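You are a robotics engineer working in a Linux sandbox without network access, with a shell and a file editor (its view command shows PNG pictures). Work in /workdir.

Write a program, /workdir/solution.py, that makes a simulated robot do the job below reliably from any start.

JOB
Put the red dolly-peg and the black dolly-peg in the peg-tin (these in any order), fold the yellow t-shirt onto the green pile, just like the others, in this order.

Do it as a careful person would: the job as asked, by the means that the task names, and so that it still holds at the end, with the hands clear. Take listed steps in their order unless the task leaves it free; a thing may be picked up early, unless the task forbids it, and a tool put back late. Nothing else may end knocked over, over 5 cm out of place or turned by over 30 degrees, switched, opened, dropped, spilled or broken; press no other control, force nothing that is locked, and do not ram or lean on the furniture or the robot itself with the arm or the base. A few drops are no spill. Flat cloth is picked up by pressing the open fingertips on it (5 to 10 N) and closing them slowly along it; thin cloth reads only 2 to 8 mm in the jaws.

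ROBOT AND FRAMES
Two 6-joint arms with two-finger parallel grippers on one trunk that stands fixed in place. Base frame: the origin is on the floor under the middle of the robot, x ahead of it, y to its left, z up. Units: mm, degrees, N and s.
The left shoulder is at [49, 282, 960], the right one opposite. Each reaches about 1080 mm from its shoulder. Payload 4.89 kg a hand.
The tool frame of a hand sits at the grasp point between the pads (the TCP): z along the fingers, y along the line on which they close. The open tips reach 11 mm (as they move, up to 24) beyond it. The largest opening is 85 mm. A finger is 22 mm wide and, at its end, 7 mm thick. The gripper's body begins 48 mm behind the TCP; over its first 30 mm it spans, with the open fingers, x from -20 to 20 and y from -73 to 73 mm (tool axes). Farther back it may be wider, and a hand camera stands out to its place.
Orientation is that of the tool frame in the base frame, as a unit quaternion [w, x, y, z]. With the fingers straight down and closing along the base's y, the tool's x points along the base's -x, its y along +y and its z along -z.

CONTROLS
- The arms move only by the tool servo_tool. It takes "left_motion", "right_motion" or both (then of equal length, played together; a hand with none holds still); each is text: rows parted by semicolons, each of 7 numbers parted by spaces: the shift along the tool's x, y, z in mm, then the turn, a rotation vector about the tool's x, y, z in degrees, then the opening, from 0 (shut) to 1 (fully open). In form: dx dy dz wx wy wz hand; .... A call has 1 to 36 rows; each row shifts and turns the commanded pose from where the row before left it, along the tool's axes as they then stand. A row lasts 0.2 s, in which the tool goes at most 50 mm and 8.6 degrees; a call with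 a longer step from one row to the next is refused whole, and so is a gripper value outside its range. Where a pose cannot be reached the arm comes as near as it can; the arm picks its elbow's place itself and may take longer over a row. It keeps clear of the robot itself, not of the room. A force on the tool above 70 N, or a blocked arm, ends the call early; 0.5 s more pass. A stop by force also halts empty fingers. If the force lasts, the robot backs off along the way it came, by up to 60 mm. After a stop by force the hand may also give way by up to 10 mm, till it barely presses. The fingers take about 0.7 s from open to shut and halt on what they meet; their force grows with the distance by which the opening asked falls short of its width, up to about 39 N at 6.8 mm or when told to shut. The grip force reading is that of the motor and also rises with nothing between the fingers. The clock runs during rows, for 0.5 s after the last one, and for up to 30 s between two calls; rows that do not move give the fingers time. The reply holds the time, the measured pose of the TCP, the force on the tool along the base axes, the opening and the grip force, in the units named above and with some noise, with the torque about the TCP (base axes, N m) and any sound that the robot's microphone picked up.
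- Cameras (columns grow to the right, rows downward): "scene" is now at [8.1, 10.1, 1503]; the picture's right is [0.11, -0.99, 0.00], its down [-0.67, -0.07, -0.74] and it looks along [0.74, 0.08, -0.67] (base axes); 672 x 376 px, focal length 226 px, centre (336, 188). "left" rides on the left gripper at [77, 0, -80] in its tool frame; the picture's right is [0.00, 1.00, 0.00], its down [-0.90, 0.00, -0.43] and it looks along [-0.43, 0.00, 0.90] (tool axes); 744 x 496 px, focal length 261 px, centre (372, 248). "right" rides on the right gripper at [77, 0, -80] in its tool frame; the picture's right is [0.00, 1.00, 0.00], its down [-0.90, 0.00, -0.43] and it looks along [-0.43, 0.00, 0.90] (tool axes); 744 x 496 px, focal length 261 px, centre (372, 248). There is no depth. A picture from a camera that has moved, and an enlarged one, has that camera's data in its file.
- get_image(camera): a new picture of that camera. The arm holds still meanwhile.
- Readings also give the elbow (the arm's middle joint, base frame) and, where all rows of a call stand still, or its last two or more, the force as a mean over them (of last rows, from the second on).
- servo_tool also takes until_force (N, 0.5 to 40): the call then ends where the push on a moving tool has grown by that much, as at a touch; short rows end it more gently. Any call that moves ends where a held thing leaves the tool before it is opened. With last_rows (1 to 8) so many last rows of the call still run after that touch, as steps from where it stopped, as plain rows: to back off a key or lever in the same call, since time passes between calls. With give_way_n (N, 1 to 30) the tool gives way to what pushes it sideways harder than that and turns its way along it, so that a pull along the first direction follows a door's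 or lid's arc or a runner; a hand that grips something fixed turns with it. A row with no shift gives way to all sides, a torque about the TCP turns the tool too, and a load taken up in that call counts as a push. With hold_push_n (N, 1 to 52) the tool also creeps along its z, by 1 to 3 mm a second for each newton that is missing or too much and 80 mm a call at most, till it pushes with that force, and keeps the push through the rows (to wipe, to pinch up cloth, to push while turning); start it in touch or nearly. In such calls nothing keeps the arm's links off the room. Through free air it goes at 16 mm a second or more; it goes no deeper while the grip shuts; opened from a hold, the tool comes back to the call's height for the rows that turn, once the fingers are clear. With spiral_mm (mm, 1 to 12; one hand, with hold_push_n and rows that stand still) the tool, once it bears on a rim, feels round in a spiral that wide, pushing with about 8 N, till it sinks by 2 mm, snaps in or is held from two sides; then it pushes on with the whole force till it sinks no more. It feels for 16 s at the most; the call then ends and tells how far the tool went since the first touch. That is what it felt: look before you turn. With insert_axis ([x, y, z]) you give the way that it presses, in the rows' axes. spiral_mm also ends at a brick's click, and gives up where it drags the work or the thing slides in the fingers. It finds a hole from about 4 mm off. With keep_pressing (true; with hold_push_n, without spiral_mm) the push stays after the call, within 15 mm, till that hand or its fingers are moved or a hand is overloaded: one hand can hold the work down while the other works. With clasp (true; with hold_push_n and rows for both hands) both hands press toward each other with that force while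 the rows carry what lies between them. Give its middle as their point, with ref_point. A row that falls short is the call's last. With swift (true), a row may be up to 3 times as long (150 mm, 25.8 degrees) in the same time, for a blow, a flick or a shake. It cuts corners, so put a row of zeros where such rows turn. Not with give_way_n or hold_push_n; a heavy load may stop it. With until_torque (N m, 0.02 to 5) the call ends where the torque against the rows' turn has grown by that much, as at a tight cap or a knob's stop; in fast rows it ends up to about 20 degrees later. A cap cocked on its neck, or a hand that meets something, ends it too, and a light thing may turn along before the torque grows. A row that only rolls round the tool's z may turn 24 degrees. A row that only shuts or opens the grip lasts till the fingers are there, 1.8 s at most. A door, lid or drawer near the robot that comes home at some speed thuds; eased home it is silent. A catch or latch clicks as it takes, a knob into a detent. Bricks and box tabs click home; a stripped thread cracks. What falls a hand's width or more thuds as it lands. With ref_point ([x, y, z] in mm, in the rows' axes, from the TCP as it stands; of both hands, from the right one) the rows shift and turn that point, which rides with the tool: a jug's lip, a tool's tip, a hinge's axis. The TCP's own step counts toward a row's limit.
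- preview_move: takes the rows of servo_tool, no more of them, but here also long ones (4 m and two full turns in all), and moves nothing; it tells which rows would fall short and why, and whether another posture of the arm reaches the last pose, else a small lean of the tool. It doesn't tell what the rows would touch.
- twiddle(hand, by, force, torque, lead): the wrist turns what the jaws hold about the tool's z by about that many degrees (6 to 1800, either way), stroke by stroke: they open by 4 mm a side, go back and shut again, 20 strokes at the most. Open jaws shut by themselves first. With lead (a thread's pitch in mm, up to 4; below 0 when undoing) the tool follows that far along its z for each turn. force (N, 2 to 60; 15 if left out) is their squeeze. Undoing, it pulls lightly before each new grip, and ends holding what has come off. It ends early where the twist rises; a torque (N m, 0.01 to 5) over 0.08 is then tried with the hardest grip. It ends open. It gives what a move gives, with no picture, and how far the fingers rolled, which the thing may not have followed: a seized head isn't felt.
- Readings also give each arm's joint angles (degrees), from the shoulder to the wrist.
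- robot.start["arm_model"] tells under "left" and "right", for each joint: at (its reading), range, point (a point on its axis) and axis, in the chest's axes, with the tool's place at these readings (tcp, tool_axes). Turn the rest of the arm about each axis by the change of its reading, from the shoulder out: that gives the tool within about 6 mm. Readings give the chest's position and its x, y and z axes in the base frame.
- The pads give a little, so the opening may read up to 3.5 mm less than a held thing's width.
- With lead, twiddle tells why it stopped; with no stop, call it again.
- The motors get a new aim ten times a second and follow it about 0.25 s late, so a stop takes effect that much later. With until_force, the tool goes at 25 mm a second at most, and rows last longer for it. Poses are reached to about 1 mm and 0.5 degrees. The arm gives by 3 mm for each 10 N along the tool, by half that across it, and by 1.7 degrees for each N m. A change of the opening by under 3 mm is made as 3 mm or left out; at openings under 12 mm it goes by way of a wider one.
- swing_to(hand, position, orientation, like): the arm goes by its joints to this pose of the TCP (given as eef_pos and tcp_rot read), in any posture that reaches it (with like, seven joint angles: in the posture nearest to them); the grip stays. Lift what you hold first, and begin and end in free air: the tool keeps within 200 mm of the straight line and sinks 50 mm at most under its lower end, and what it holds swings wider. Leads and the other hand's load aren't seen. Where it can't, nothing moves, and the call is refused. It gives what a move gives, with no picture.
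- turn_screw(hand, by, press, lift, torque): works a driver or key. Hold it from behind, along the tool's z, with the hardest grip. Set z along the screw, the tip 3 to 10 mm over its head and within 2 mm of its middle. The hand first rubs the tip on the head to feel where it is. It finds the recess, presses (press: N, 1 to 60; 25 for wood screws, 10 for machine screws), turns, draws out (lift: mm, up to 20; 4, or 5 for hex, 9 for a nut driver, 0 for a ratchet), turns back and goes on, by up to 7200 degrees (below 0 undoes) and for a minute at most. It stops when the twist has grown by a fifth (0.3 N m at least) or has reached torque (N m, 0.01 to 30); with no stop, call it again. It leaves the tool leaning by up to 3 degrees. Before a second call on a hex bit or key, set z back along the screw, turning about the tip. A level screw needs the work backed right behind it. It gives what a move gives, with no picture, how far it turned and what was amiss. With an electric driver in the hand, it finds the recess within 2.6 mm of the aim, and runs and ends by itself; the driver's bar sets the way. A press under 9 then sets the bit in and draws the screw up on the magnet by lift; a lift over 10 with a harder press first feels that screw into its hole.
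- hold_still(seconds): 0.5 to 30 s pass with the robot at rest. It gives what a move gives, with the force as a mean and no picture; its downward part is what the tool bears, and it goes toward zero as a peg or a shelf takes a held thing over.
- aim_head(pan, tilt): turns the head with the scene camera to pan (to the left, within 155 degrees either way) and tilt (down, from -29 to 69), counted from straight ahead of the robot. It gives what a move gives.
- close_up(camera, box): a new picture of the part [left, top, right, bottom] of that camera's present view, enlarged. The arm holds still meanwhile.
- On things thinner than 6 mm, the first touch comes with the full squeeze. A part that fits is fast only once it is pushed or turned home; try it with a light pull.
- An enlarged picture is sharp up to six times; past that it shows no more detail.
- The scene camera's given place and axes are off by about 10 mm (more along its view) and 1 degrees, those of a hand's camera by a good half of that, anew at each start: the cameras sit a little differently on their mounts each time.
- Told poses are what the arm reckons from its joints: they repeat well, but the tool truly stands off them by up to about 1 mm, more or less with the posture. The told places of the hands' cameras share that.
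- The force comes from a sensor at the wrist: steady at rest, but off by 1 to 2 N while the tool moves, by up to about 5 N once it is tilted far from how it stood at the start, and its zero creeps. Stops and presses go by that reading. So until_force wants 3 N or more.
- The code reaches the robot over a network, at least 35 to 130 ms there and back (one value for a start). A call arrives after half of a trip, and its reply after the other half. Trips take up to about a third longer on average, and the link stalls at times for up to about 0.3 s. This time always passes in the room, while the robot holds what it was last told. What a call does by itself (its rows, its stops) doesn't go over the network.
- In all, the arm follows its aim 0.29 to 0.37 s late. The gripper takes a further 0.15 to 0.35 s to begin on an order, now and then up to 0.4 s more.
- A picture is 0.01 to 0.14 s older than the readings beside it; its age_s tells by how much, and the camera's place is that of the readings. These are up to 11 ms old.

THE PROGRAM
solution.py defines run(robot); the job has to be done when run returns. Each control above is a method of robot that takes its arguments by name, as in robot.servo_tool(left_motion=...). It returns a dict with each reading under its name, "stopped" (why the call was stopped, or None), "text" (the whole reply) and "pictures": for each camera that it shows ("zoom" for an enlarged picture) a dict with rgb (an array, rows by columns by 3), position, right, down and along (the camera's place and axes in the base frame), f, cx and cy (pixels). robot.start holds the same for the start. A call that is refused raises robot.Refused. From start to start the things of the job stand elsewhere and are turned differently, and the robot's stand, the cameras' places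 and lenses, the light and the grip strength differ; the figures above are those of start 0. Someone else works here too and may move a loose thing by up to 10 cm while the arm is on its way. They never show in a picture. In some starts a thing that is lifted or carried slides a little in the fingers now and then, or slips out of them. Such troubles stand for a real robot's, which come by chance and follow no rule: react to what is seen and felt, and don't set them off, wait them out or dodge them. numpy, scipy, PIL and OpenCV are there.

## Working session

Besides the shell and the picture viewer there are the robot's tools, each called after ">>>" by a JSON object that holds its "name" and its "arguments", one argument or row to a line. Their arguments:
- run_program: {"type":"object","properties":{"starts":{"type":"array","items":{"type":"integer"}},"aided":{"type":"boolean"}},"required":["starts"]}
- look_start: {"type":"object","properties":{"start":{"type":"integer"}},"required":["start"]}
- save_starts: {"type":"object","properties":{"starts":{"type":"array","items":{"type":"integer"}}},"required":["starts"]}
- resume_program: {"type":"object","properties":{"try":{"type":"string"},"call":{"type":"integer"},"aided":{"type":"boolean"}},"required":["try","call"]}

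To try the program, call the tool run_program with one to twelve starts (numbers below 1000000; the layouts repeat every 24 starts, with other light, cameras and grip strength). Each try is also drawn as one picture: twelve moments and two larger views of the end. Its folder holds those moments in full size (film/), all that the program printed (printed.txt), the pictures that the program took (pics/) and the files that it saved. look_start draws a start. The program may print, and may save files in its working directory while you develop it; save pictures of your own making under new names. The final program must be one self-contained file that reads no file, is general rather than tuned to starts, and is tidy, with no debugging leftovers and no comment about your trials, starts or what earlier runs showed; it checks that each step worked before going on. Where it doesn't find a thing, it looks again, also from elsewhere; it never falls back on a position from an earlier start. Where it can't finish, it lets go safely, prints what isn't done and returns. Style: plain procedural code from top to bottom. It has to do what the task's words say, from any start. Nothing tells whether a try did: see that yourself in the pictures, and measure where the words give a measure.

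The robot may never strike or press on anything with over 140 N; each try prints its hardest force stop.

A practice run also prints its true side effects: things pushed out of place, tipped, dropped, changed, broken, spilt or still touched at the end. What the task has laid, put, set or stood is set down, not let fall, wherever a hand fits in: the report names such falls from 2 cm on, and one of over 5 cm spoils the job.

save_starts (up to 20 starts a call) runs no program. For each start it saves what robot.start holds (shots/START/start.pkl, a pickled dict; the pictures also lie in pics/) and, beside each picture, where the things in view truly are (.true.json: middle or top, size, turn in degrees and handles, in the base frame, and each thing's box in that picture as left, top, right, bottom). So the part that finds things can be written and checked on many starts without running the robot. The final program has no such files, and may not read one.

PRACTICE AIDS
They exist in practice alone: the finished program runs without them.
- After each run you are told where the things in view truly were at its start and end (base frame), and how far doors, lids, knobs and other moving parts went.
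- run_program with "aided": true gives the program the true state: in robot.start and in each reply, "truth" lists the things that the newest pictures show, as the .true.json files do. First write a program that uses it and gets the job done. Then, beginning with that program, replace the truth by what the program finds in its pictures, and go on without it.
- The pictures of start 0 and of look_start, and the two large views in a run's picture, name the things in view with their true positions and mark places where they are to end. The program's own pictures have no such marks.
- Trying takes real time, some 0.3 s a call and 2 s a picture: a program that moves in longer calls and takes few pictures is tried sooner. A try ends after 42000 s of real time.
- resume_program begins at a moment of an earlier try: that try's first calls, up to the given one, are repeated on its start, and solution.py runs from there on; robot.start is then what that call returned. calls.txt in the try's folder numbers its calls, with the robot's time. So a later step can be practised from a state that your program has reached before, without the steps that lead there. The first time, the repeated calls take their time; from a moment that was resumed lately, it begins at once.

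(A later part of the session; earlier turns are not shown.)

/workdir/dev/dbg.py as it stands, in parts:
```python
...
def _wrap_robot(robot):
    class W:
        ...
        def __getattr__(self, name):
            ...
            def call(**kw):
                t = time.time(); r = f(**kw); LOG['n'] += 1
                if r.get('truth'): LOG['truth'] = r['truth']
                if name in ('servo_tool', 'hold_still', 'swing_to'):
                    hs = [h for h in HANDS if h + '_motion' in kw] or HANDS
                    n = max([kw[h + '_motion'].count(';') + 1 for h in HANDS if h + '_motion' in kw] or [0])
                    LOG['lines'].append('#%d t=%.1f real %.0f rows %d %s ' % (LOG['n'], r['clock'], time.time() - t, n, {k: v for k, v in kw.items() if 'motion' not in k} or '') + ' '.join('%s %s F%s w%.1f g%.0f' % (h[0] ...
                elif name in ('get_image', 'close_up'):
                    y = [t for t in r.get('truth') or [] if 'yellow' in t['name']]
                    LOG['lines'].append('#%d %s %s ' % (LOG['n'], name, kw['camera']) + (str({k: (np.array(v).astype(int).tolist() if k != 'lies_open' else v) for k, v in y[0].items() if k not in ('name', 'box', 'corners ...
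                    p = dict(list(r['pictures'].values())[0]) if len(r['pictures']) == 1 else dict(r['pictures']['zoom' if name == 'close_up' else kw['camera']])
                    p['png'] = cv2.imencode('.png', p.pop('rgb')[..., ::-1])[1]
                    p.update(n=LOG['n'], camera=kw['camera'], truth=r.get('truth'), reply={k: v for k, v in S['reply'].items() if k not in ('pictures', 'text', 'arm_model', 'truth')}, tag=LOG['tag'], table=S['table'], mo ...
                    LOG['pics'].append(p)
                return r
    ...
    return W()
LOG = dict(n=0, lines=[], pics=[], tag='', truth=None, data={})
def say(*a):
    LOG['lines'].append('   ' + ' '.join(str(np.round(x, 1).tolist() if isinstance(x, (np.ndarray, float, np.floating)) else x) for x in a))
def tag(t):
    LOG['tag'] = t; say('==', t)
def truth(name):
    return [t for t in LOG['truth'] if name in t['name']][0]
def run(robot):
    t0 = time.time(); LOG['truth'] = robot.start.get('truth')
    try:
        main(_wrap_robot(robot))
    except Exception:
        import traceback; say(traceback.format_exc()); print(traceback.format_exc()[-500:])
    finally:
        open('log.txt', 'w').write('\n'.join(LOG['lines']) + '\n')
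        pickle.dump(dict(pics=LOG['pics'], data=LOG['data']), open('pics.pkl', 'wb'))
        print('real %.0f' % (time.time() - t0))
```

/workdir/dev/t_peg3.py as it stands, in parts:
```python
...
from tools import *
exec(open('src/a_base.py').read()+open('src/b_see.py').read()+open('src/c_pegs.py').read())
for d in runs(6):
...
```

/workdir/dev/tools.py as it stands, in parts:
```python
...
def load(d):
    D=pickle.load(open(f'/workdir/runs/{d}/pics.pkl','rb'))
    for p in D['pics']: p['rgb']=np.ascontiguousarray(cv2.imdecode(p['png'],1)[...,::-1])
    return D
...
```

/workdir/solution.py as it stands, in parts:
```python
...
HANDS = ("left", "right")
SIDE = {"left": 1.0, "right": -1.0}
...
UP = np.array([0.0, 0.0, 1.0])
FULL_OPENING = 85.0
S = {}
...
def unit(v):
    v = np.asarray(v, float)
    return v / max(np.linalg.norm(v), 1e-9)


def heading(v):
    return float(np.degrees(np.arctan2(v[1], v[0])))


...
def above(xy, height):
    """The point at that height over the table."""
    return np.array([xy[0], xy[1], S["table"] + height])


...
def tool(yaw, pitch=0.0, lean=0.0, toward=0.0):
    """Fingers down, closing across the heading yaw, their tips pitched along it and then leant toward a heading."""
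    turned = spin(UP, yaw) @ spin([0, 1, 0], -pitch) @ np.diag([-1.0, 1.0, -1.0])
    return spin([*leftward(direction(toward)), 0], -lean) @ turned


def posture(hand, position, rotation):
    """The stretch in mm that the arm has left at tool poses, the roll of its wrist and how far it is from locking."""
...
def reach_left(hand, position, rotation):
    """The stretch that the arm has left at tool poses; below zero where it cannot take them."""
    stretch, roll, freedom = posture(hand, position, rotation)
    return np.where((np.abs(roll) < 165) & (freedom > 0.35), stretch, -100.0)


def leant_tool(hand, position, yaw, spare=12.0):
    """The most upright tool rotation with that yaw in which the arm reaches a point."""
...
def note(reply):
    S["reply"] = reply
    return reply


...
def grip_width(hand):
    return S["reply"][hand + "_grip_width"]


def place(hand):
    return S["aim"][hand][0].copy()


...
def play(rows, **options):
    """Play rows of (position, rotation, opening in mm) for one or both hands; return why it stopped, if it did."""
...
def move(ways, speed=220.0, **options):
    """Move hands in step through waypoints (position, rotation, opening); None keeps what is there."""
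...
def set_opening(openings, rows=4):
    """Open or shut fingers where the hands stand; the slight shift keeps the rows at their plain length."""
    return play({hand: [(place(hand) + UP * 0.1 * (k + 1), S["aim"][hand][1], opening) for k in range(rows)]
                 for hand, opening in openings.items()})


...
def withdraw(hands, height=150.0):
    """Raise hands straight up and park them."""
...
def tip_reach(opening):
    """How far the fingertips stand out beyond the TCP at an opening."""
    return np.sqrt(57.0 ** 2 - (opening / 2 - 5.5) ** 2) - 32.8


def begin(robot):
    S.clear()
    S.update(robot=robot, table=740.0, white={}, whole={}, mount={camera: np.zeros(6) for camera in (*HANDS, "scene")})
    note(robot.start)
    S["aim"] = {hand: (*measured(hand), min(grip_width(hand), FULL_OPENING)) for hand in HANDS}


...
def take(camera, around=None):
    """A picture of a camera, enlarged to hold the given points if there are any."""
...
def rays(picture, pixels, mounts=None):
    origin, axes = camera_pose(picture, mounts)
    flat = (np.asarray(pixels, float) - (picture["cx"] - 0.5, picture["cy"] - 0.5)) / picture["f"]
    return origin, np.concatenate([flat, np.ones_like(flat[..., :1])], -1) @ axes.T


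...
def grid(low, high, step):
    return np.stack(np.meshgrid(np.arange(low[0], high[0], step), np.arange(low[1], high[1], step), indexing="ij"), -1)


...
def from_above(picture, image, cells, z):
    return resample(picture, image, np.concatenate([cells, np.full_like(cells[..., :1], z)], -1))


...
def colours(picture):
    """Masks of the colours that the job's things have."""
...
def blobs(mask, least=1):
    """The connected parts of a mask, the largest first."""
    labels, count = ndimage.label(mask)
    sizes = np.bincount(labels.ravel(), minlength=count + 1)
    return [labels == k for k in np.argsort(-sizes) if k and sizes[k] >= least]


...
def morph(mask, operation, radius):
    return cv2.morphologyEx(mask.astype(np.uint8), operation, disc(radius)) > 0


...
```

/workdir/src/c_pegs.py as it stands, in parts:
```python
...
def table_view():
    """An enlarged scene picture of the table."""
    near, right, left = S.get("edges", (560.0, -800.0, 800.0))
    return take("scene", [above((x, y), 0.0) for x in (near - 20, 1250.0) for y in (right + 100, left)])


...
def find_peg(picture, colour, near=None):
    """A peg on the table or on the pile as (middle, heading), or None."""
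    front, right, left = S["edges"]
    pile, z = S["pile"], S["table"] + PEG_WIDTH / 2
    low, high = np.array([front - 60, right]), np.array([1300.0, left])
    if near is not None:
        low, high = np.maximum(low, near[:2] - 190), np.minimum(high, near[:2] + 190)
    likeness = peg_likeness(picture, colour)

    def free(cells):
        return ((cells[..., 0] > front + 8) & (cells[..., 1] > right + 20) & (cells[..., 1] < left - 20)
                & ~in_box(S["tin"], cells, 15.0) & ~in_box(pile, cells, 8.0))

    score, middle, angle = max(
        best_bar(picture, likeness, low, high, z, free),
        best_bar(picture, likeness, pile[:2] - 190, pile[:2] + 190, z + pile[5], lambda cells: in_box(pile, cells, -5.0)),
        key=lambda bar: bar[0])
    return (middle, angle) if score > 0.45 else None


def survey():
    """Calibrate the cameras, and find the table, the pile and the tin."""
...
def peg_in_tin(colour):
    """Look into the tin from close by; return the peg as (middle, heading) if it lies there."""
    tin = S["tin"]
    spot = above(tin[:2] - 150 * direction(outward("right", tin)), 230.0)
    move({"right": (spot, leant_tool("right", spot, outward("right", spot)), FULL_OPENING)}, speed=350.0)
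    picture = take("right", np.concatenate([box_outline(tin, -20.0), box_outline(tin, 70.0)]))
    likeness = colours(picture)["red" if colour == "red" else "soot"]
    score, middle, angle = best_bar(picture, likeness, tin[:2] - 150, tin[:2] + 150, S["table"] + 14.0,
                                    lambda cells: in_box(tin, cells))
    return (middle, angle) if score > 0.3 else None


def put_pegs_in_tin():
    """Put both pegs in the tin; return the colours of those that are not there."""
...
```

```bash
cd /workdir; python3 - <<'E'
import re
s=open('src/c_pegs.py').read()
s=s.replace("return (middle, angle) if score > 0.45 else None","return (middle, angle) if score > 0.38 else None").replace("return (middle, angle) if score > 0.3 else None","return (middle, angle) if score > 0.5 else None")
open('src/c_pegs.py','w').write(s)
import pickle
T={k:[round(v) for v in pickle.load(open(f'shots/{k}/start.pkl','rb'))['left_eef_pos']] for k in range(24)}
s=open('dev/dbg.py').read()
if 'LAYOUTS' not in s:
    s=s.replace("def run(robot):","LAYOUTS = %r\ndef layout(robot):\n    return min(LAYOUTS, key=lambda k: np.linalg.norm(np.subtract(LAYOUTS[k], robot.start['left_eef_pos'])))\ndef run(robot):"%T)
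    s=s.replace("                t = time.time(); r = f(**kw)","                if time.time() - LOG['t0'] > LOG['limit']: raise TimeoutError('dev time limit')\n                t = time.time(); r = f(**kw)")
    s=s.replace("LOG = dict(n=0,","LOG = dict(t0=time.time(), limit=3000, n=0,")
open('dev/dbg.py','w').write(s)
E
cat > src/d_cloth.py <<'E'

# ---------------------------------------------------------------- handling cloth

P = dict(opening=40.0, push=False, closing_rows=5)


def cloth_pixels(picture):
    """The pixels that show the yellow shirt."""
    masks = colours(picture)
    parts = blobs(morph(masks["yellow"], cv2.MORPH_CLOSE, 2), 40)
    return ndimage.binary_fill_holes(np.any([part for part in parts if part.sum() > 0.05 * parts[0].sum()], 0)) if parts else None


def cloth_points(picture, height=4.0):
    """Points of the table, 2 mm apart, that the shirt covers in a picture."""
    near, right, left = S["edges"]
    cells = grid((near - 30, right), (1300.0, left), 2.0)
    pixels = cloth_pixels(picture)
    if pixels is None:
        return np.zeros((0, 2))
    return cells[from_above(picture, pixels, cells, S["table"] + height) > 0.5]


def tip_of(points, way, inset=20.0):
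    """The outermost spot of points along a direction, and a spot a little inside it."""
    along = points @ way
    tip = points[along > along.max() - 4].mean(0)
    near = (np.abs(along - along.max() + inset) < 5) & (np.linalg.norm(points - tip, axis=1) < inset + 18)
    return tip, points[near].mean(0) if near.any() else tip - inset * way


def tips_at(spot, height, yaw, pitch, opening):
    """The tool pose whose fingertips stand at a height over a spot."""
    rotation = tool(yaw, pitch)
    return above(spot, height + 11.0 * abs(np.sin(np.radians(pitch)))) - tip_reach(opening) * rotation[:, 2], rotation


def pinch_posture(hand, spots, closing):
    """The yaw and the least pitch with which a hand reaches spots, closing along a heading; None if it cannot."""
    options = []
    for yaw in (closing - 90.0, closing + 90.0):
        for pitch in np.arange(-45.0, 36.0, 5.0):
            poses = [tips_at(spot, height, yaw, pitch, 30.0) for spot in spots for height in (0.0, 90.0)]
            if min(reach_left(hand, *pose) for pose in poses) > 8:
                options.append((abs(pitch) + 0.15 * abs(posture(hand, *poses[0])[1]), yaw, pitch))
    return min(options)[1:] if options else None


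def holds_cloth(hand):
    return S["aim"][hand][2] < 1 and grip_width(hand) > 0.9


def pinch(plans, opening=None):
    """Press the open fingertips on cloth and close them along it; plans give (spot, yaw, pitch) for each hand."""
    opening = opening or P["opening"]

    def pose(hand, height, width):
        return (*tips_at(plans[hand][0], height, *plans[hand][1:], width), width)

    move({hand: [pose(hand, 30.0, opening), pose(hand, 8.0, opening)] for hand in plans}, speed=110.0)
    widths = [*np.linspace(opening, 0, P["closing_rows"] + 1)[1:], 0.0, 0.0]
    if P["push"]:
        rows = {hand: [(pose(hand, 3.0 - 0.1 * k, opening)[0], pose(hand, 0, 0)[1], width) for k, width in enumerate([opening] * 4 + widths)] for hand in plans}
        play(rows, hold_push_n=7.0)
    else:
        play({hand: [pose(hand, height, opening) for height in (4.0, 1.0, -0.5)]
              + [pose(hand, -0.5 + 0.1 * k, width) for k, width in enumerate(widths)] for hand in plans})
    return all(holds_cloth(hand) for hand in plans)


def pinch_tip(hand, spot, way):
    """Pinch the tip of the shirt that points along a direction near a spot, as a close look shows it."""
    for _ in range(3):
        stance = pinch_posture(hand, [spot], heading(way) + 90.0)
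        if stance is None:
            return False
        position, rotation = tips_at(spot, 110.0, *stance, 60.0)
        lifted = place(hand)
        lifted[2] = max(lifted[2], position[2] - 30)
        move({hand: [(lifted, None, None), (position, rotation, FULL_OPENING)]}, speed=350.0)
        points = cloth_points(take(hand))
        points = points[np.linalg.norm(points - spot, axis=1) < 130]
        if len(points) < 50:
            return False
        spot, before = tip_of(points, way)[1], spot
        say('tip', before, '->', spot)
        if np.linalg.norm(spot - before) < 40:
            break
    stance = pinch_posture(hand, [spot], heading(way) + 90.0)
    return stance is not None and pinch({hand: (spot, *stance)})


def aloft(hand, spot, height, yaw):
    """A waypoint with the fingertips at a height over a spot, as upright as the arm's reach allows."""
    rotation = leant_tool(hand, above(spot, height + 24.0), yaw, spare=25.0)
    return above(spot, height) - 20.0 * rotation[:, 2], rotation, None


def held_spot(hand):
    position, rotation = S["aim"][hand][:2]
    return position + 20.0 * rotation[:, 2]


def hang_length(picture, top):
    """How far the shirt hangs down below a point."""
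    pixels = np.argwhere(cloth_pixels(picture))[:, ::-1]
    origin, ways = rays(picture, pixels)
    level = unit(top[:2] - origin[:2])
    return top[2] - (origin[2] + ways[:, 2] * ((top[:2] - origin[:2]) @ level) / (ways[:, :2] @ level)).min()


def let_go(hands, opening=34.0):
    set_opening({hand: opening for hand in hands}, rows=3)
    move({hand: (place(hand) + 70.0 * UP, None, None) for hand in hands}, speed=200.0)
E
cat > dev/e5.py <<'E'
def air_view(c):
    return take("scene", [(x, c + y, z) for x in (650.0, 850.0) for y in (-400, 400) for z in (740.0, 1400.0)])
def shirt():
    t = truth('yellow'); return np.array(t['own_corners'] + [t['neck']], float)
def yaw_of(hand):
    return heading(-S['aim'][hand][1][:, 0]) if S['aim'][hand][1][2, 2] < -0.7 else 0.0
def main(robot):
    k = layout(robot); LOG['limit'] = 2700
    V = [0, 1, 3, 5, 9, 12, 13, 19, 20, 21, 22, 23].index(k)
    P.update(opening=(30.0, 45.0, 60.0)[V % 3], push=V // 3 % 2 == 1, closing_rows=(5, 8)[V // 6])
    begin(robot); survey()
    left = put_pegs_in_tin()
    say('edges', np.array(S['edges']), 'tin', S['tin'], 'pile', S['pile'], 'left over', left, P)
    if left: print('left over', left)
    c = max(0.0, S['pile'][1] + 450.0); near = S['edges'][0]
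    tag('heap')
    points = cloth_points(table_view())
    middle = points.mean(0)
    way = np.array([0.0, (-1.0, 1.0)[V % 2]])
    spot = tip_of(points, way)[1]
    x0 = near + 150
    for trial in range(5):
        tag('pinch%d' % trial)
        ok = pinch_tip('left', spot, way); take('left')
        if not ok:
            say('MISS'); let_go(['left']); withdraw(['left'])
            spot = tip_of(cloth_points(table_view()), way, 30.0)[1]; continue
        y0 = c - 300
        tag('hang%d' % trial)
        here = held_spot('left')
        stop = move({'left': [(place('left') + 120 * UP, None, None), aloft('left', (x0, y0 + 60), 640.0, -60.0)]}, speed=300.0)
        note(robot.hold_still(seconds=0.5))
        L = hang_length(air_view(c), held_spot('left')); say('hang', L, stop)
        if not holds_cloth('left'):
            say('LOST'); let_go(['left']); withdraw(['left'])
            spot = tip_of(cloth_points(table_view()), way, 30.0)[1]; continue
        tag('lay%d' % trial)
        move({'left': [aloft('left', (x0, y0), min(L + 10, 640), -60.0), aloft('left', (x0, y0 + L + 30), 22.0, -90.0)]}, speed=240.0)
        way = np.array([0.0, -1.0])
        points = cloth_points(table_view())
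        tip, spot = tip_of(points, way)
        D = np.linalg.norm(spot - held_spot('left')[:2]); say('laid', tip, spot, D)
        if trial and L > 470 and holds_cloth('left'):
            break
        let_go(['left'])
    else:
        print('no diagonal'); return
    tag('second')
    for trial in range(3):
        ok = pinch_tip('right', spot, way); take('right')
        if ok: break
        say('MISS'); let_go(['right'])
    else:
        print('no second'); return
    D = np.linalg.norm(held_spot('left') - held_spot('right')); say('apart', D)
    def both(x, h, D, yaws): return {hand: aloft(hand, (x, c + SIDE[hand] * D / 2), h, yaws[hand]) for hand in HANDS}
    def through(*steps): return {hand: [s[hand] for s in steps] for hand in HANDS}
    def stretch(most):
        move({hand: (place(hand) + [0, SIDE[hand] * most, 0], None, None) for hand in HANDS}, speed=25.0, until_force=3.5)
        D = held_spot('left')[1] - held_spot('right')[1]; say('stretched', D); return D
    yaws = dict(left=-90.0, right=-90.0)
    tag('diag')
    move(through(both(x0, 100.0, D - 10, yaws), both(near + 40, 440.0, D - 10, yaws)), speed=240.0)
    air_view(c)
    D = stretch(30.0) - 6
    L = hang_length(air_view(c), (held_spot('left') + held_spot('right')) / 2); say('hang', L)
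    L = min(L, 400.0)
    if not all(map(holds_cloth, HANDS)): print('lost diag'); return
    tag('diaglay')
    move(through(both(near + 35, L + 5, D, yaws), both(min(near + 60 + L, 930.0), 25.0, D, yaws)), speed=240.0)
    way = np.array([-1.0, 0.0])
    points = cloth_points(table_view())
    tip, spot = tip_of(points, way)
    hand = 'left' if spot[1] > c else 'right'
    say('C', tip, spot, hand)
    let_go([hand])
    tag('third')
    for trial in range(3):
        ok = pinch_tip(hand, spot, way); take(hand)
        if ok: break
        say('MISS'); let_go([hand])
    else:
        print('no third'); return
    yaws[hand] = -90.0 * SIDE[hand]
    D = min(np.linalg.norm(held_spot('left') - held_spot('right')), 420.0)
    tag('tips')
    move(through({h: (place(h) + 100 * UP, None, None) for h in HANDS}, both(x0, 470.0, D, yaws)), speed=240.0)
    air_view(c)
    T = shirt(); say('spans', np.linalg.norm(T[2] - T[3]))
    D = stretch(90.0) - 6
    L = hang_length(air_view(c), (held_spot('left') + held_spot('right')) / 2); say('hang', L)
    L = min(L, 450.0)
    if not all(map(holds_cloth, HANDS)): print('lost tips'); return
    tag('flat')
    if V % 4 < 2:
        move(through(both(near + 25, L + 20, D, yaws), both(near + 25, L, D, yaws), both(min(near + 50 + L, 1010.0), 14.0, D, yaws)), speed=240.0)
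    else:
        move(through(both(1000.0, L + 20, D, yaws), both(1010.0, L, D, yaws), both(near + 40, 14.0, D, yaws)), speed=240.0)
    table_view()
    let_go(HANDS)
    move({h: (above((760, c + 130 * SIDE[h]), 330.0), tool(0, 0), FULL_OPENING) for h in HANDS}, speed=400.0)
    take('left'); take('right')
    withdraw(HANDS); table_view()
    print('done', truth('yellow')['lies_open'], 'sim', S['reply']['clock'])
E
cat > build.sh <<'E'
#!/bin/sh
cd /workdir; cat src/*.py dev/dbg.py dev/$1.py > solution.py; python3 -c "import ast;ast.parse(open('solution.py').read())"; python3 -m pyflakes solution.py 2>/dev/null; wc -l solution.py
E
chmod +x build.sh; ./build.sh e5
```

```text
1032 solution.py
```

```bash
cd /workdir; cat > dev/fake.py <<'E'
"""Kinematic stand-in: checks row limits and reach of a program's moves."""
import numpy as np, pickle
from scipy.spatial.transform import Rotation as R
class Fake:
    class Refused(Exception): pass
    def __init__(s, G, k=0):
        s.G = G; s.start = pickle.load(open(f'/workdir/shots/{k}/start.pkl', 'rb')); s.t = 0
        s.pose = {}
        for h in ('left', 'right'):
            w, x, y, z = s.start[h + '_tcp_rot']; s.pose[h] = [np.array(s.start[h + '_eef_pos']), R.from_quat([x, y, z, w]).as_matrix(), 85.0]
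    def reply(s):
        r = dict(stopped=None, text='', clock=s.t)
        for h, (p, m, w) in s.pose.items():
            q = R.from_matrix(m).as_quat()
            r.update({h + '_eef_pos': p.round(1).tolist(), h + '_tcp_rot': [q[3], *q[:3]], h + '_grip_width': max(w, 4.0), h + '_force': [0, 0, 0], h + '_mean force': [0, 0, 0], h + '_finger_force': 0})
        return r
    def hold_still(s, seconds): s.t += seconds + .5; return s.reply()
    def aim_head(s, **k): return s.reply()
    def servo_tool(s, **kw):
        f = 3 if kw.get('swift') else 1; n = 0
        for h in s.pose:
            if h + '_motion' in kw:
                rows = np.array([[float(v) for v in r.split()] for r in kw[h + '_motion'].split(';')]); n = len(rows); worst = 999
                assert n <= 36
                for r in rows:
                    assert np.linalg.norm(r[:3]) <= 50 * f and np.linalg.norm(r[3:6]) <= 8.6 * f, r
                    p, m, w = s.pose[h]
                    s.pose[h] = [p + m @ r[:3], m @ R.from_rotvec(r[3:6], degrees=True).as_matrix(), r[6] * 85]
                    worst = min(worst, s.G['reach_left'](h, *s.pose[h][:2]))
                if worst < 0: print('  REACH', h, s.G['LOG']['tag'], round(float(worst)), s.pose[h][0].round(), np.round(s.G['posture'](h, *s.pose[h][:2]), 1))
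        s.t += 0.2 * n + 0.65
        return s.reply()
E
cat > dev/t_e5.py <<'E'
import sys; sys.path.insert(0,'dev')
import numpy as np, os
from fake import Fake
for k,py in ((0,-362),(3,-295),(20,-184),(9,-710)):
    G={}; exec(open('solution.py').read(),G); S=G['S']
    def survey():
        S.update(edges=(590,-700,700),pile=np.array([780,py,0,200,170,40.]),tin=np.zeros(6)); G['withdraw'](G['HANDS'])
    c=max(0,py+450)
    def pts(p,height=0):
        t=G['LOG']['tag']; g=G['grid']((-60,-60),(60,60),2.).reshape(-1,2); g=g[np.linalg.norm(g,axis=1)<60]
        return g+( (830,320) if t in('heap','pinch0') else (680,c+100) if t in ('diaglay','third') else (740,c-240))
    G.update(survey=survey,put_pegs_in_tin=lambda:[],take=lambda *a:None,cloth_points=pts,hang_length=lambda p,t:560 if 'hang' in G['LOG']['tag'] else 400,truth=lambda n:dict(own_corners=[[0,0,0]]*4,neck=[0,0,0],lies_open=1))
    os.chdir('/tmp'); G['run'](Fake(G,k)); os.chdir('/workdir')
E
python3 dev/t_e5.py
```

```text
done 1 sim 82.95
real 0
done 1 sim 83.35
real 0
  REACH right flat -42 [ 760.  136. 1070.] [-42.3 -29.8   1. ]
  REACH right flat -15 [ 540. -610. 1130.] [243.7  36.6   1. ]
done 1 sim 85.75
real 0
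done 1 sim 83.35
real 0
```

>>> {"name": "run_program", "arguments": {
  "starts": [0,1,3,5,9,12,13,19,20,21,22,23],
  "aided": true
}}

```text
start 0: the program ran to its end; ended at 127 s after 80 calls; force stops 0; side effects: pw tee is still touched; picture: runs/007_start0/film.png
truly, at the start (base frame, mm): red dolly-peg middle [729.0, 54.0, 748.0], turned 180.0 degrees; peg tin top [1048.0, -340.0, 744.0], turned -94.0 degrees; black dolly-peg middle [738.0, -31.0, 748.0], turned 94.0 degrees; yellow harvest t-shirt middle [835.0, 323.0, 766.0], its own corners (two of the hem, then the upper outer ends) [[850.0, 312.0, 741.0], [835.0, 377.0, 741.0], [825.0, 418.0, 745.0], [876.0, 233.0, 741.0]], the middle of its top edge [869.0, 433.0, 741.0], 24% lying open; folded harvest t-shirt middle [765.0, -362.0, 771.0], turned -101.0 degrees; folded harvest t-shirt middle [763.0, -362.0, 750.0], turned -104.0 degrees
truly, at the end (base frame, mm): red dolly-peg middle [1071.0, -347.0, 752.0], turned 74.0 degrees; peg tin top [1048.0, -340.0, 744.0], turned -94.0 degrees; black dolly-peg middle [1055.0, -328.0, 752.0], turned -107.0 degrees; yellow harvest t-shirt middle [715.0, 201.0, 754.0], its own corners (two of the hem, then the upper outer ends) [[814.0, 160.0, 742.0], [737.0, 345.0, 756.0], [744.0, 358.0, 750.0], [700.0, -7.0, 746.0]], the middle of its top edge [766.0, 128.0, 742.0], 35% lying open
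"solution.py", line 398, in table_view
    return take("scene", [above((x, y), 0.0) for x in (near - 20, 1250.0) for y in (right + 100, left)])
  File "solution.py", line 231, in take
    reply = robot.close_up(camera=camera, box=[int(v) for v in (*low, *high)])
  File "solution.py", line 892, in call
    if time.time() - LOG['t0'] > LOG['limit']: raise TimeoutError('dev time limit')
                                               ^^^^^^^^^^^^^^^^^^^^^^^^^^^^^^^^^^^^
TimeoutError: dev time limit

real 2913

start 1: the program ran to its end; ended at 128 s after 80 calls; force stops 0; side effects: pw tee is still touched; picture: runs/007_start1/film.png
truly, at the start (base frame, mm): red dolly-peg middle [721.0, 0.0, 748.0], turned 8.0 degrees; peg tin top [1100.0, -369.0, 744.0], turned -96.0 degrees; black dolly-peg middle [698.0, -199.0, 748.0], turned -150.0 degrees; yellow harvest t-shirt middle [828.0, 282.0, 766.0], its own corners (two of the hem, then the upper outer ends) [[847.0, 281.0, 741.0], [797.0, 325.0, 741.0], [765.0, 353.0, 745.0], [913.0, 232.0, 741.0]], the middle of its top edge [792.0, 391.0, 741.0], 24% lying open; folded harvest t-shirt middle [785.0, -456.0, 771.0], turned -75.0 degrees; folded harvest t-shirt middle [784.0, -447.0, 750.0], turned -77.0 degrees
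truly, at the end (base frame, mm): red dolly-peg middle [1119.0, -386.0, 752.0], turned -109.0 degrees; black dolly-peg middle [1111.0, -358.0, 752.0], turned 71.0 degrees; yellow harvest t-shirt middle [726.0, 88.0, 753.0], its own corners (two of the hem, then the upper outer ends) [[757.0, 209.0, 765.0], [746.0, 225.0, 749.0], [781.0, -70.0, 764.0], [821.0, -43.0, 741.0]], the middle of its top edge [634.0, -73.0, 743.0], 37% lying open
"solution.py", line 398, in table_view
    return take("scene", [above((x, y), 0.0) for x in (near - 20, 1250.0) for y in (right + 100, left)])
  File "solution.py", line 231, in take
    reply = robot.close_up(camera=camera, box=[int(v) for v in (*low, *high)])
  File "solution.py", line 892, in call
    if time.time() - LOG['t0'] > LOG['limit']: raise TimeoutError('dev time limit')
                                               ^^^^^^^^^^^^^^^^^^^^^^^^^^^^^^^^^^^^
TimeoutError: dev time limit

real 2926

start 3: the program ran to its end; ended at 130 s after 81 calls; force stops 0; side effects: pw tee is still touched; picture: runs/007_start3/film.png
truly, at the start (base frame, mm): red dolly-peg middle [721.0, 126.0, 748.0], turned -114.0 degrees; peg tin top [1072.0, -287.0, 744.0], turned -92.0 degrees; black dolly-peg middle [830.0, 236.0, 748.0], turned 10.0 degrees; yellow harvest t-shirt middle [795.0, 479.0, 766.0], its own corners (two of the hem, then the upper outer ends) [[812.0, 472.0, 741.0], [778.0, 529.0, 741.0], [756.0, 565.0, 745.0], [861.0, 406.0, 741.0]], the middle of its top edge [793.0, 594.0, 741.0], 24% lying open; folded harvest t-shirt middle [778.0, -295.0, 771.0], turned -95.0 degrees; folded harvest t-shirt middle [776.0, -296.0, 750.0], turned -98.0 degrees
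truly, at the end (base frame, mm): red dolly-peg middle [1084.0, -300.0, 753.0], turned -106.0 degrees; black dolly-peg middle [1111.0, -296.0, 752.0], turned 88.0 degrees; yellow harvest t-shirt middle [724.0, 182.0, 755.0], its own corners (two of the hem, then the upper outer ends) [[790.0, -34.0, 742.0], [728.0, 88.0, 769.0], [740.0, 343.0, 749.0], [673.0, 28.0, 763.0]], the middle of its top edge [736.0, 272.0, 764.0], 37% lying open
"solution.py", line 398, in table_view
    return take("scene", [above((x, y), 0.0) for x in (near - 20, 1250.0) for y in (right + 100, left)])
  File "solution.py", line 231, in take
    reply = robot.close_up(camera=camera, box=[int(v) for v in (*low, *high)])
  File "solution.py", line 892, in call
    if time.time() - LOG['t0'] > LOG['limit']: raise TimeoutError('dev time limit')
                                               ^^^^^^^^^^^^^^^^^^^^^^^^^^^^^^^^^^^^
TimeoutError: dev time limit

real 2810

start 5: the program ran to its end; ended at 142 s after 86 calls; force stops 0; side effects: pw tee is still touched; picture: runs/007_start5/film.png
truly, at the start (base frame, mm): red dolly-peg middle [873.0, -181.0, 748.0], turned 52.0 degrees; peg tin top [1092.0, -479.0, 744.0], turned -109.0 degrees; black dolly-peg middle [689.0, 97.0, 748.0], turned 12.0 degrees; yellow harvest t-shirt middle [763.0, 218.0, 766.0], its own corners (two of the hem, then the upper outer ends) [[776.0, 205.0, 741.0], [767.0, 271.0, 741.0], [761.0, 313.0, 745.0], [795.0, 125.0, 741.0]], the middle of its top edge [807.0, 324.0, 741.0], 24% lying open; folded harvest t-shirt middle [849.0, -488.0, 771.0], turned -71.0 degrees; folded harvest t-shirt middle [847.0, -482.0, 750.0], turned -74.0 degrees
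truly, at the end (base frame, mm): red dolly-peg middle [1095.0, -483.0, 752.0], turned -110.0 degrees; peg tin top [1092.0, -479.0, 744.0], turned -110.0 degrees; black dolly-peg middle [1110.0, -500.0, 752.0], turned 66.0 degrees; yellow harvest t-shirt middle [736.0, -244.0, 1140.0], its own corners (two of the hem, then the upper outer ends) [[746.0, -252.0, 1383.0], [755.0, -239.0, 1374.0], [773.0, -189.0, 1024.0], [689.0, -226.0, 1029.0]], the middle of its top edge [758.0, -271.0, 926.0], 11% lying open
Traceback (most recent call last):
  File "solution.py", line 922, in run
    main(_wrap_robot(robot))
    ~~~~^^^^^^^^^^^^^^^^^^^^
  File "solution.py", line 960, in main
    note(robot.hold_still(seconds=0.5))
         ~~~~~~~~~~~~~~~~^^^^^^^^^^^^^
  File "solution.py", line 892, in call
    if time.time() - LOG['t0'] > LOG['limit']: raise TimeoutError('dev time limit')
                                               ^^^^^^^^^^^^^^^^^^^^^^^^^^^^^^^^^^^^
TimeoutError: dev time limit

real 2863

start 9: the program ran to its end; ended at 130 s after 82 calls; force stops 0; side effects: pw tee is still touched; picture: runs/007_start9/film.png
truly, at the start (base frame, mm): red dolly-peg middle [680.0, -178.0, 748.0], turned 165.0 degrees; peg tin top [1058.0, -562.0, 744.0], turned -74.0 degrees; black dolly-peg middle [800.0, -306.0, 748.0], turned 20.0 degrees; yellow harvest t-shirt middle [769.0, 73.0, 766.0], its own corners (two of the hem, then the upper outer ends) [[784.0, 61.0, 741.0], [769.0, 126.0, 741.0], [759.0, 167.0, 745.0], [810.0, -17.0, 741.0]], the middle of its top edge [803.0, 182.0, 741.0], 24% lying open
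truly, at the end (base frame, mm): red dolly-peg middle [1090.0, -554.0, 752.0], turned -80.0 degrees; peg tin top [1058.0, -562.0, 744.0], turned -74.0 degrees; black dolly-peg middle [1066.0, -554.0, 752.0], turned 104.0 degrees; yellow harvest t-shirt middle [720.0, 83.0, 753.0], its own corners (two of the hem, then the upper outer ends) [[869.0, 37.0, 745.0], [739.0, 229.0, 779.0], [738.0, 238.0, 754.0], [675.0, -153.0, 754.0]], the middle of its top edge [741.0, 22.0, 755.0], 38% lying open
n pinch_tip
    points = cloth_points(take(hand))
                          ~~~~^^^^^^
  File "solution.py", line 223, in take
    picture = dict(robot.get_image(camera=camera)["pictures"][camera], camera=camera)
                   ~~~~~~~~~~~~~~~^^^^^^^^^^^^^^^
  File "solution.py", line 892, in call
    if time.time() - LOG['t0'] > LOG['limit']: raise TimeoutError('dev time limit')
                                               ^^^^^^^^^^^^^^^^^^^^^^^^^^^^^^^^^^^^
TimeoutError: dev time limit

real 2923

start 12: the program ran to its end; ended at 147 s after 91 calls; force stops 0; side effects: pw tee is still touched; picture: runs/007_start12/film.png
truly, at the start (base frame, mm): red dolly-peg middle [891.0, 74.0, 748.0], turned -39.0 degrees; peg tin top [1106.0, -352.0, 744.0], turned -68.0 degrees; black dolly-peg middle [784.0, 13.0, 748.0], turned 32.0 degrees; yellow harvest t-shirt middle [869.0, 300.0, 766.0], its own corners (two of the hem, then the upper outer ends) [[886.0, 292.0, 741.0], [857.0, 352.0, 741.0], [838.0, 390.0, 745.0], [929.0, 222.0, 741.0]], the middle of its top edge [878.0, 415.0, 741.0], 24% lying open; folded harvest t-shirt middle [825.0, -400.0, 771.0], turned -72.0 degrees
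truly, at the end (base frame, mm): red dolly-peg middle [1111.0, -331.0, 752.0], turned 133.0 degrees; peg tin top [1101.0, -350.0, 744.0], turned -67.0 degrees; yellow harvest t-shirt middle [735.0, -169.0, 1100.0], its own corners (two of the hem, then the upper outer ends) [[737.0, -194.0, 1389.0], [765.0, -214.0, 1106.0], [725.0, -78.0, 886.0], [786.0, -110.0, 1059.0]], the middle of its top edge [720.0, -230.0, 951.0], 11% lying open
tion.py", line 930, in air_view
    return take("scene", [(x, c + y, z) for x in (650.0, 850.0) for y in (-400, 400) for z in (740.0, 1400.0)])
  File "solution.py", line 231, in take
    reply = robot.close_up(camera=camera, box=[int(v) for v in (*low, *high)])
  File "solution.py", line 892, in call
    if time.time() - LOG['t0'] > LOG['limit']: raise TimeoutError('dev time limit')
                                               ^^^^^^^^^^^^^^^^^^^^^^^^^^^^^^^^^^^^
TimeoutError: dev time limit

real 2726

start 13: the program ran to its end; ended at 127 s after 80 calls; force stops 0; side effects: pw tee is still touched; picture: runs/007_start13/film.png
truly, at the start (base frame, mm): red dolly-peg middle [662.0, -170.0, 748.0], turned -148.0 degrees; peg tin top [1038.0, -514.0, 744.0], turned -127.0 degrees; black dolly-peg middle [728.0, -332.0, 748.0], turned 177.0 degrees; yellow harvest t-shirt middle [834.0, 125.0, 766.0], its own corners (two of the hem, then the upper outer ends) [[848.0, 112.0, 741.0], [840.0, 178.0, 741.0], [834.0, 220.0, 745.0], [866.0, 31.0, 741.0]], the middle of its top edge [880.0, 231.0, 741.0], 24% lying open; folded harvest t-shirt middle [785.0, -525.0, 771.0], turned -67.0 degrees; folded harvest t-shirt middle [782.0, -523.0, 750.0], turned -70.0 degrees
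truly, at the end (base frame, mm): red dolly-peg middle [1041.0, -534.0, 752.0], turned 36.0 degrees; peg tin top [1038.0, -514.0, 744.0], turned -127.0 degrees; black dolly-peg middle [1046.0, -509.0, 752.0], turned -144.0 degrees; yellow harvest t-shirt middle [729.0, -15.0, 751.0], its own corners (two of the hem, then the upper outer ends) [[823.0, 69.0, 751.0], [733.0, 211.0, 764.0], [789.0, -97.0, 752.0], [669.0, -177.0, 750.0]], the middle of its top edge [750.0, -187.0, 742.0], 52% lying open; folded harvest t-shirt middle [785.0, -525.0, 771.0], turned -67.0 degrees
"solution.py", line 398, in table_view
    return take("scene", [above((x, y), 0.0) for x in (near - 20, 1250.0) for y in (right + 100, left)])
  File "solution.py", line 231, in take
    reply = robot.close_up(camera=camera, box=[int(v) for v in (*low, *high)])
  File "solution.py", line 892, in call
    if time.time() - LOG['t0'] > LOG['limit']: raise TimeoutError('dev time limit')
                                               ^^^^^^^^^^^^^^^^^^^^^^^^^^^^^^^^^^^^
TimeoutError: dev time limit

real 2752

start 19: the program ran to its end; ended at 152 s after 93 calls; force stops 0; side effects: pw tee is still touched; picture: runs/007_start19/film.png
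truly, at the start (base frame, mm): red dolly-peg middle [722.0, 255.0, 748.0], turned -25.0 degrees; peg tin top [1030.0, -147.0, 744.0], turned -74.0 degrees; black dolly-peg middle [681.0, 389.0, 748.0], turned 162.0 degrees; yellow harvest t-shirt middle [817.0, 544.0, 766.0], its own corners (two of the hem, then the upper outer ends) [[835.0, 537.0, 741.0], [801.0, 595.0, 741.0], [780.0, 631.0, 745.0], [883.0, 470.0, 741.0]], the middle of its top edge [818.0, 659.0, 741.0], 24% lying open; folded harvest t-shirt middle [761.0, -195.0, 771.0], turned -82.0 degrees; folded harvest t-shirt middle [761.0, -187.0, 750.0], turned -85.0 degrees
truly, at the end (base frame, mm): red dolly-peg middle [1058.0, -146.0, 752.0], turned 99.0 degrees; peg tin top [1030.0, -147.0, 744.0], turned -74.0 degrees; black dolly-peg middle [1041.0, -145.0, 753.0], turned -83.0 degrees; yellow harvest t-shirt middle [731.0, 39.0, 1108.0], its own corners (two of the hem, then the upper outer ends) [[745.0, 4.0, 1388.0], [765.0, 2.0, 1106.0], [809.0, 63.0, 893.0], [679.0, 70.0, 1053.0]], the middle of its top edge [738.0, 17.0, 944.0], 11% lying open
tion.py", line 930, in air_view
    return take("scene", [(x, c + y, z) for x in (650.0, 850.0) for y in (-400, 400) for z in (740.0, 1400.0)])
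  File "solution.py", line 231, in take
    reply = robot.close_up(camera=camera, box=[int(v) for v in (*low, *high)])
  File "solution.py", line 892, in call
    if time.time() - LOG['t0'] > LOG['limit']: raise TimeoutError('dev time limit')
                                               ^^^^^^^^^^^^^^^^^^^^^^^^^^^^^^^^^^^^
TimeoutError: dev time limit

real 2717

start 20: the program ran to its end; ended at 140 s after 75 calls; force stops 0; side effects: pw tee is still touched; picture: runs/007_start20/film.png
truly, at the start (base frame, mm): red dolly-peg middle [713.0, 171.0, 748.0], turned 180.0 degrees; black dolly-peg middle [671.0, 297.0, 748.0], turned 160.0 degrees; yellow harvest t-shirt middle [786.0, 458.0, 766.0], its own corners (two of the hem, then the upper outer ends) [[804.0, 458.0, 741.0], [753.0, 500.0, 741.0], [719.0, 526.0, 745.0], [873.0, 412.0, 741.0]], the middle of its top edge [745.0, 566.0, 741.0], 24% lying open; folded harvest t-shirt middle [846.0, -184.0, 771.0], turned -106.0 degrees; folded harvest t-shirt middle [844.0, -181.0, 750.0], turned -109.0 degrees
truly, at the end (base frame, mm): red dolly-peg middle [1092.0, -267.0, 752.0], turned -106.0 degrees; black dolly-peg middle [1078.0, -249.0, 752.0], turned -106.0 degrees; yellow harvest t-shirt middle [740.0, 194.0, 760.0], its own corners (two of the hem, then the upper outer ends) [[711.0, 233.0, 741.0], [748.0, 121.0, 741.0], [734.0, 10.0, 750.0], [688.0, 250.0, 741.0]], the middle of its top edge [790.0, 110.0, 768.0], 28% lying open; folded harvest t-shirt middle [844.0, -181.0, 750.0], turned -109.0 degrees; folded harvest t-shirt middle [846.0, -184.0, 771.0], turned -106.0 degrees; peg-tin middle [1069.0, -255.0, 760.0], turned -92.0 degrees
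p('left', spot, way); take('left')
                                       ~~~~^^^^^^^^
  File "solution.py", line 223, in take
    picture = dict(robot.get_image(camera=camera)["pictures"][camera], camera=camera)
                   ~~~~~~~~~~~~~~~^^^^^^^^^^^^^^^
  File "solution.py", line 892, in call
    if time.time() - LOG['t0'] > LOG['limit']: raise TimeoutError('dev time limit')
                                               ^^^^^^^^^^^^^^^^^^^^^^^^^^^^^^^^^^^^
TimeoutError: dev time limit

real 3155

start 21: the program ran to its end; ended at 150 s after 94 calls; force stops 0; side effects: pw tee is still touched; picture: runs/007_start21/film.png
truly, at the start (base frame, mm): red dolly-peg middle [671.0, -21.0, 748.0], turned 178.0 degrees; peg tin top [1082.0, -327.0, 744.0], turned -115.0 degrees; black dolly-peg middle [741.0, 199.0, 748.0], turned -155.0 degrees; yellow harvest t-shirt middle [817.0, 314.0, 766.0], its own corners (two of the hem, then the upper outer ends) [[835.0, 306.0, 741.0], [801.0, 364.0, 741.0], [779.0, 400.0, 745.0], [884.0, 241.0, 741.0]], the middle of its top edge [817.0, 429.0, 741.0], 24% lying open; folded harvest t-shirt middle [790.0, -252.0, 771.0], turned -65.0 degrees; folded harvest t-shirt middle [786.0, -252.0, 750.0], turned -68.0 degrees
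truly, at the end (base frame, mm): red dolly-peg middle [1090.0, -350.0, 752.0], turned -124.0 degrees; black dolly-peg middle [1074.0, -331.0, 752.0], turned -122.0 degrees; yellow harvest t-shirt middle [721.0, 224.0, 756.0], its own corners (two of the hem, then the upper outer ends) [[820.0, 266.0, 742.0], [739.0, 438.0, 752.0], [751.0, 166.0, 741.0], [755.0, 163.0, 760.0]], the middle of its top edge [607.0, 105.0, 760.0], 40% lying open; folded harvest t-shirt middle [790.0, -252.0, 771.0], turned -65.0 degrees; folded harvest t-shirt middle [786.0, -252.0, 750.0], turned -68.0 degrees
n pinch_tip
    points = cloth_points(take(hand))
                          ~~~~^^^^^^
  File "solution.py", line 223, in take
    picture = dict(robot.get_image(camera=camera)["pictures"][camera], camera=camera)
                   ~~~~~~~~~~~~~~~^^^^^^^^^^^^^^^
  File "solution.py", line 892, in call
    if time.time() - LOG['t0'] > LOG['limit']: raise TimeoutError('dev time limit')
                                               ^^^^^^^^^^^^^^^^^^^^^^^^^^^^^^^^^^^^
TimeoutError: dev time limit

real 2820

start 22: the program ran to its end; ended at 139 s after 76 calls; force stops 0; side effects: pw tee is still touched; picture: runs/007_start22/film.png
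truly, at the start (base frame, mm): red dolly-peg middle [847.0, 186.0, 748.0], turned 1.0 degrees; peg tin top [1074.0, -191.0, 744.0], turned -95.0 degrees; black dolly-peg middle [707.0, 216.0, 748.0], turned 19.0 degrees; yellow harvest t-shirt middle [848.0, 424.0, 766.0], its own corners (two of the hem, then the upper outer ends) [[864.0, 414.0, 741.0], [840.0, 476.0, 741.0], [825.0, 516.0, 745.0], [900.0, 340.0, 741.0]], the middle of its top edge [867.0, 537.0, 741.0], 24% lying open
truly, at the end (base frame, mm): red dolly-peg middle [1092.0, -209.0, 752.0], turned 71.0 degrees; peg tin top [1074.0, -191.0, 744.0], turned -95.0 degrees; black dolly-peg middle [1081.0, -177.0, 752.0], turned 66.0 degrees; yellow harvest t-shirt middle [803.0, 129.0, 757.0], its own corners (two of the hem, then the upper outer ends) [[747.0, 73.0, 750.0], [786.0, -3.0, 742.0], [841.0, -85.0, 748.0], [781.0, 342.0, 744.0]], the middle of its top edge [739.0, 118.0, 742.0], 33% lying open; folded harvest t-shirt middle [860.0, -244.0, 750.0], turned -100.0 degrees; folded harvest t-shirt middle [861.0, -241.0, 771.0], turned -97.0 degrees; peg-tin middle [1074.0, -191.0, 760.0], turned -95.0 degrees
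p('left', spot, way); take('left')
                                       ~~~~^^^^^^^^
  File "solution.py", line 223, in take
    picture = dict(robot.get_image(camera=camera)["pictures"][camera], camera=camera)
                   ~~~~~~~~~~~~~~~^^^^^^^^^^^^^^^
  File "solution.py", line 892, in call
    if time.time() - LOG['t0'] > LOG['limit']: raise TimeoutError('dev time limit')
                                               ^^^^^^^^^^^^^^^^^^^^^^^^^^^^^^^^^^^^
TimeoutError: dev time limit

real 3139

start 23: the program ran to its end; ended at 132 s after 77 calls; force stops 0; side effects: pw tee is still touched; picture: runs/007_start23/film.png
truly, at the start (base frame, mm): red dolly-peg middle [642.0, 248.0, 748.0], turned 137.0 degrees; peg tin top [1066.0, -192.0, 744.0], turned -56.0 degrees; black dolly-peg middle [741.0, 161.0, 748.0], turned 50.0 degrees; yellow harvest t-shirt middle [817.0, 475.0, 766.0], its own corners (two of the hem, then the upper outer ends) [[836.0, 472.0, 741.0], [790.0, 521.0, 741.0], [760.0, 551.0, 745.0], [898.0, 418.0, 741.0]], the middle of its top edge [790.0, 586.0, 741.0], 24% lying open; folded harvest t-shirt middle [780.0, -223.0, 771.0], turned -64.0 degrees; folded harvest t-shirt middle [776.0, -223.0, 750.0], turned -66.0 degrees
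truly, at the end (base frame, mm): red dolly-peg middle [1077.0, -165.0, 752.0], turned 143.0 degrees; peg tin top [1066.0, -192.0, 744.0], turned -56.0 degrees; black dolly-peg middle [1090.0, -195.0, 752.0], turned -38.0 degrees; yellow harvest t-shirt middle [725.0, 267.0, 757.0], its own corners (two of the hem, then the upper outer ends) [[718.0, 52.0, 749.0], [726.0, 127.0, 742.0], [796.0, 284.0, 751.0], [715.0, 182.0, 794.0]], the middle of its top edge [747.0, 397.0, 766.0], 27% lying open; folded harvest t-shirt middle [776.0, -223.0, 750.0], turned -66.0 degrees; folded harvest t-shirt middle [780.0, -223.0, 771.0], turned -64.0 degrees; peg-tin middle [1066.0, -192.0, 760.0], turned -56.0 degrees
p('left', spot, way); take('left')
                                       ~~~~^^^^^^^^
  File "solution.py", line 223, in take
    picture = dict(robot.get_image(camera=camera)["pictures"][camera], camera=camera)
                   ~~~~~~~~~~~~~~~^^^^^^^^^^^^^^^
  File "solution.py", line 892, in call
    if time.time() - LOG['t0'] > LOG['limit']: raise TimeoutError('dev time limit')
                                               ^^^^^^^^^^^^^^^^^^^^^^^^^^^^^^^^^^^^
TimeoutError: dev time limit

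real 2735
```

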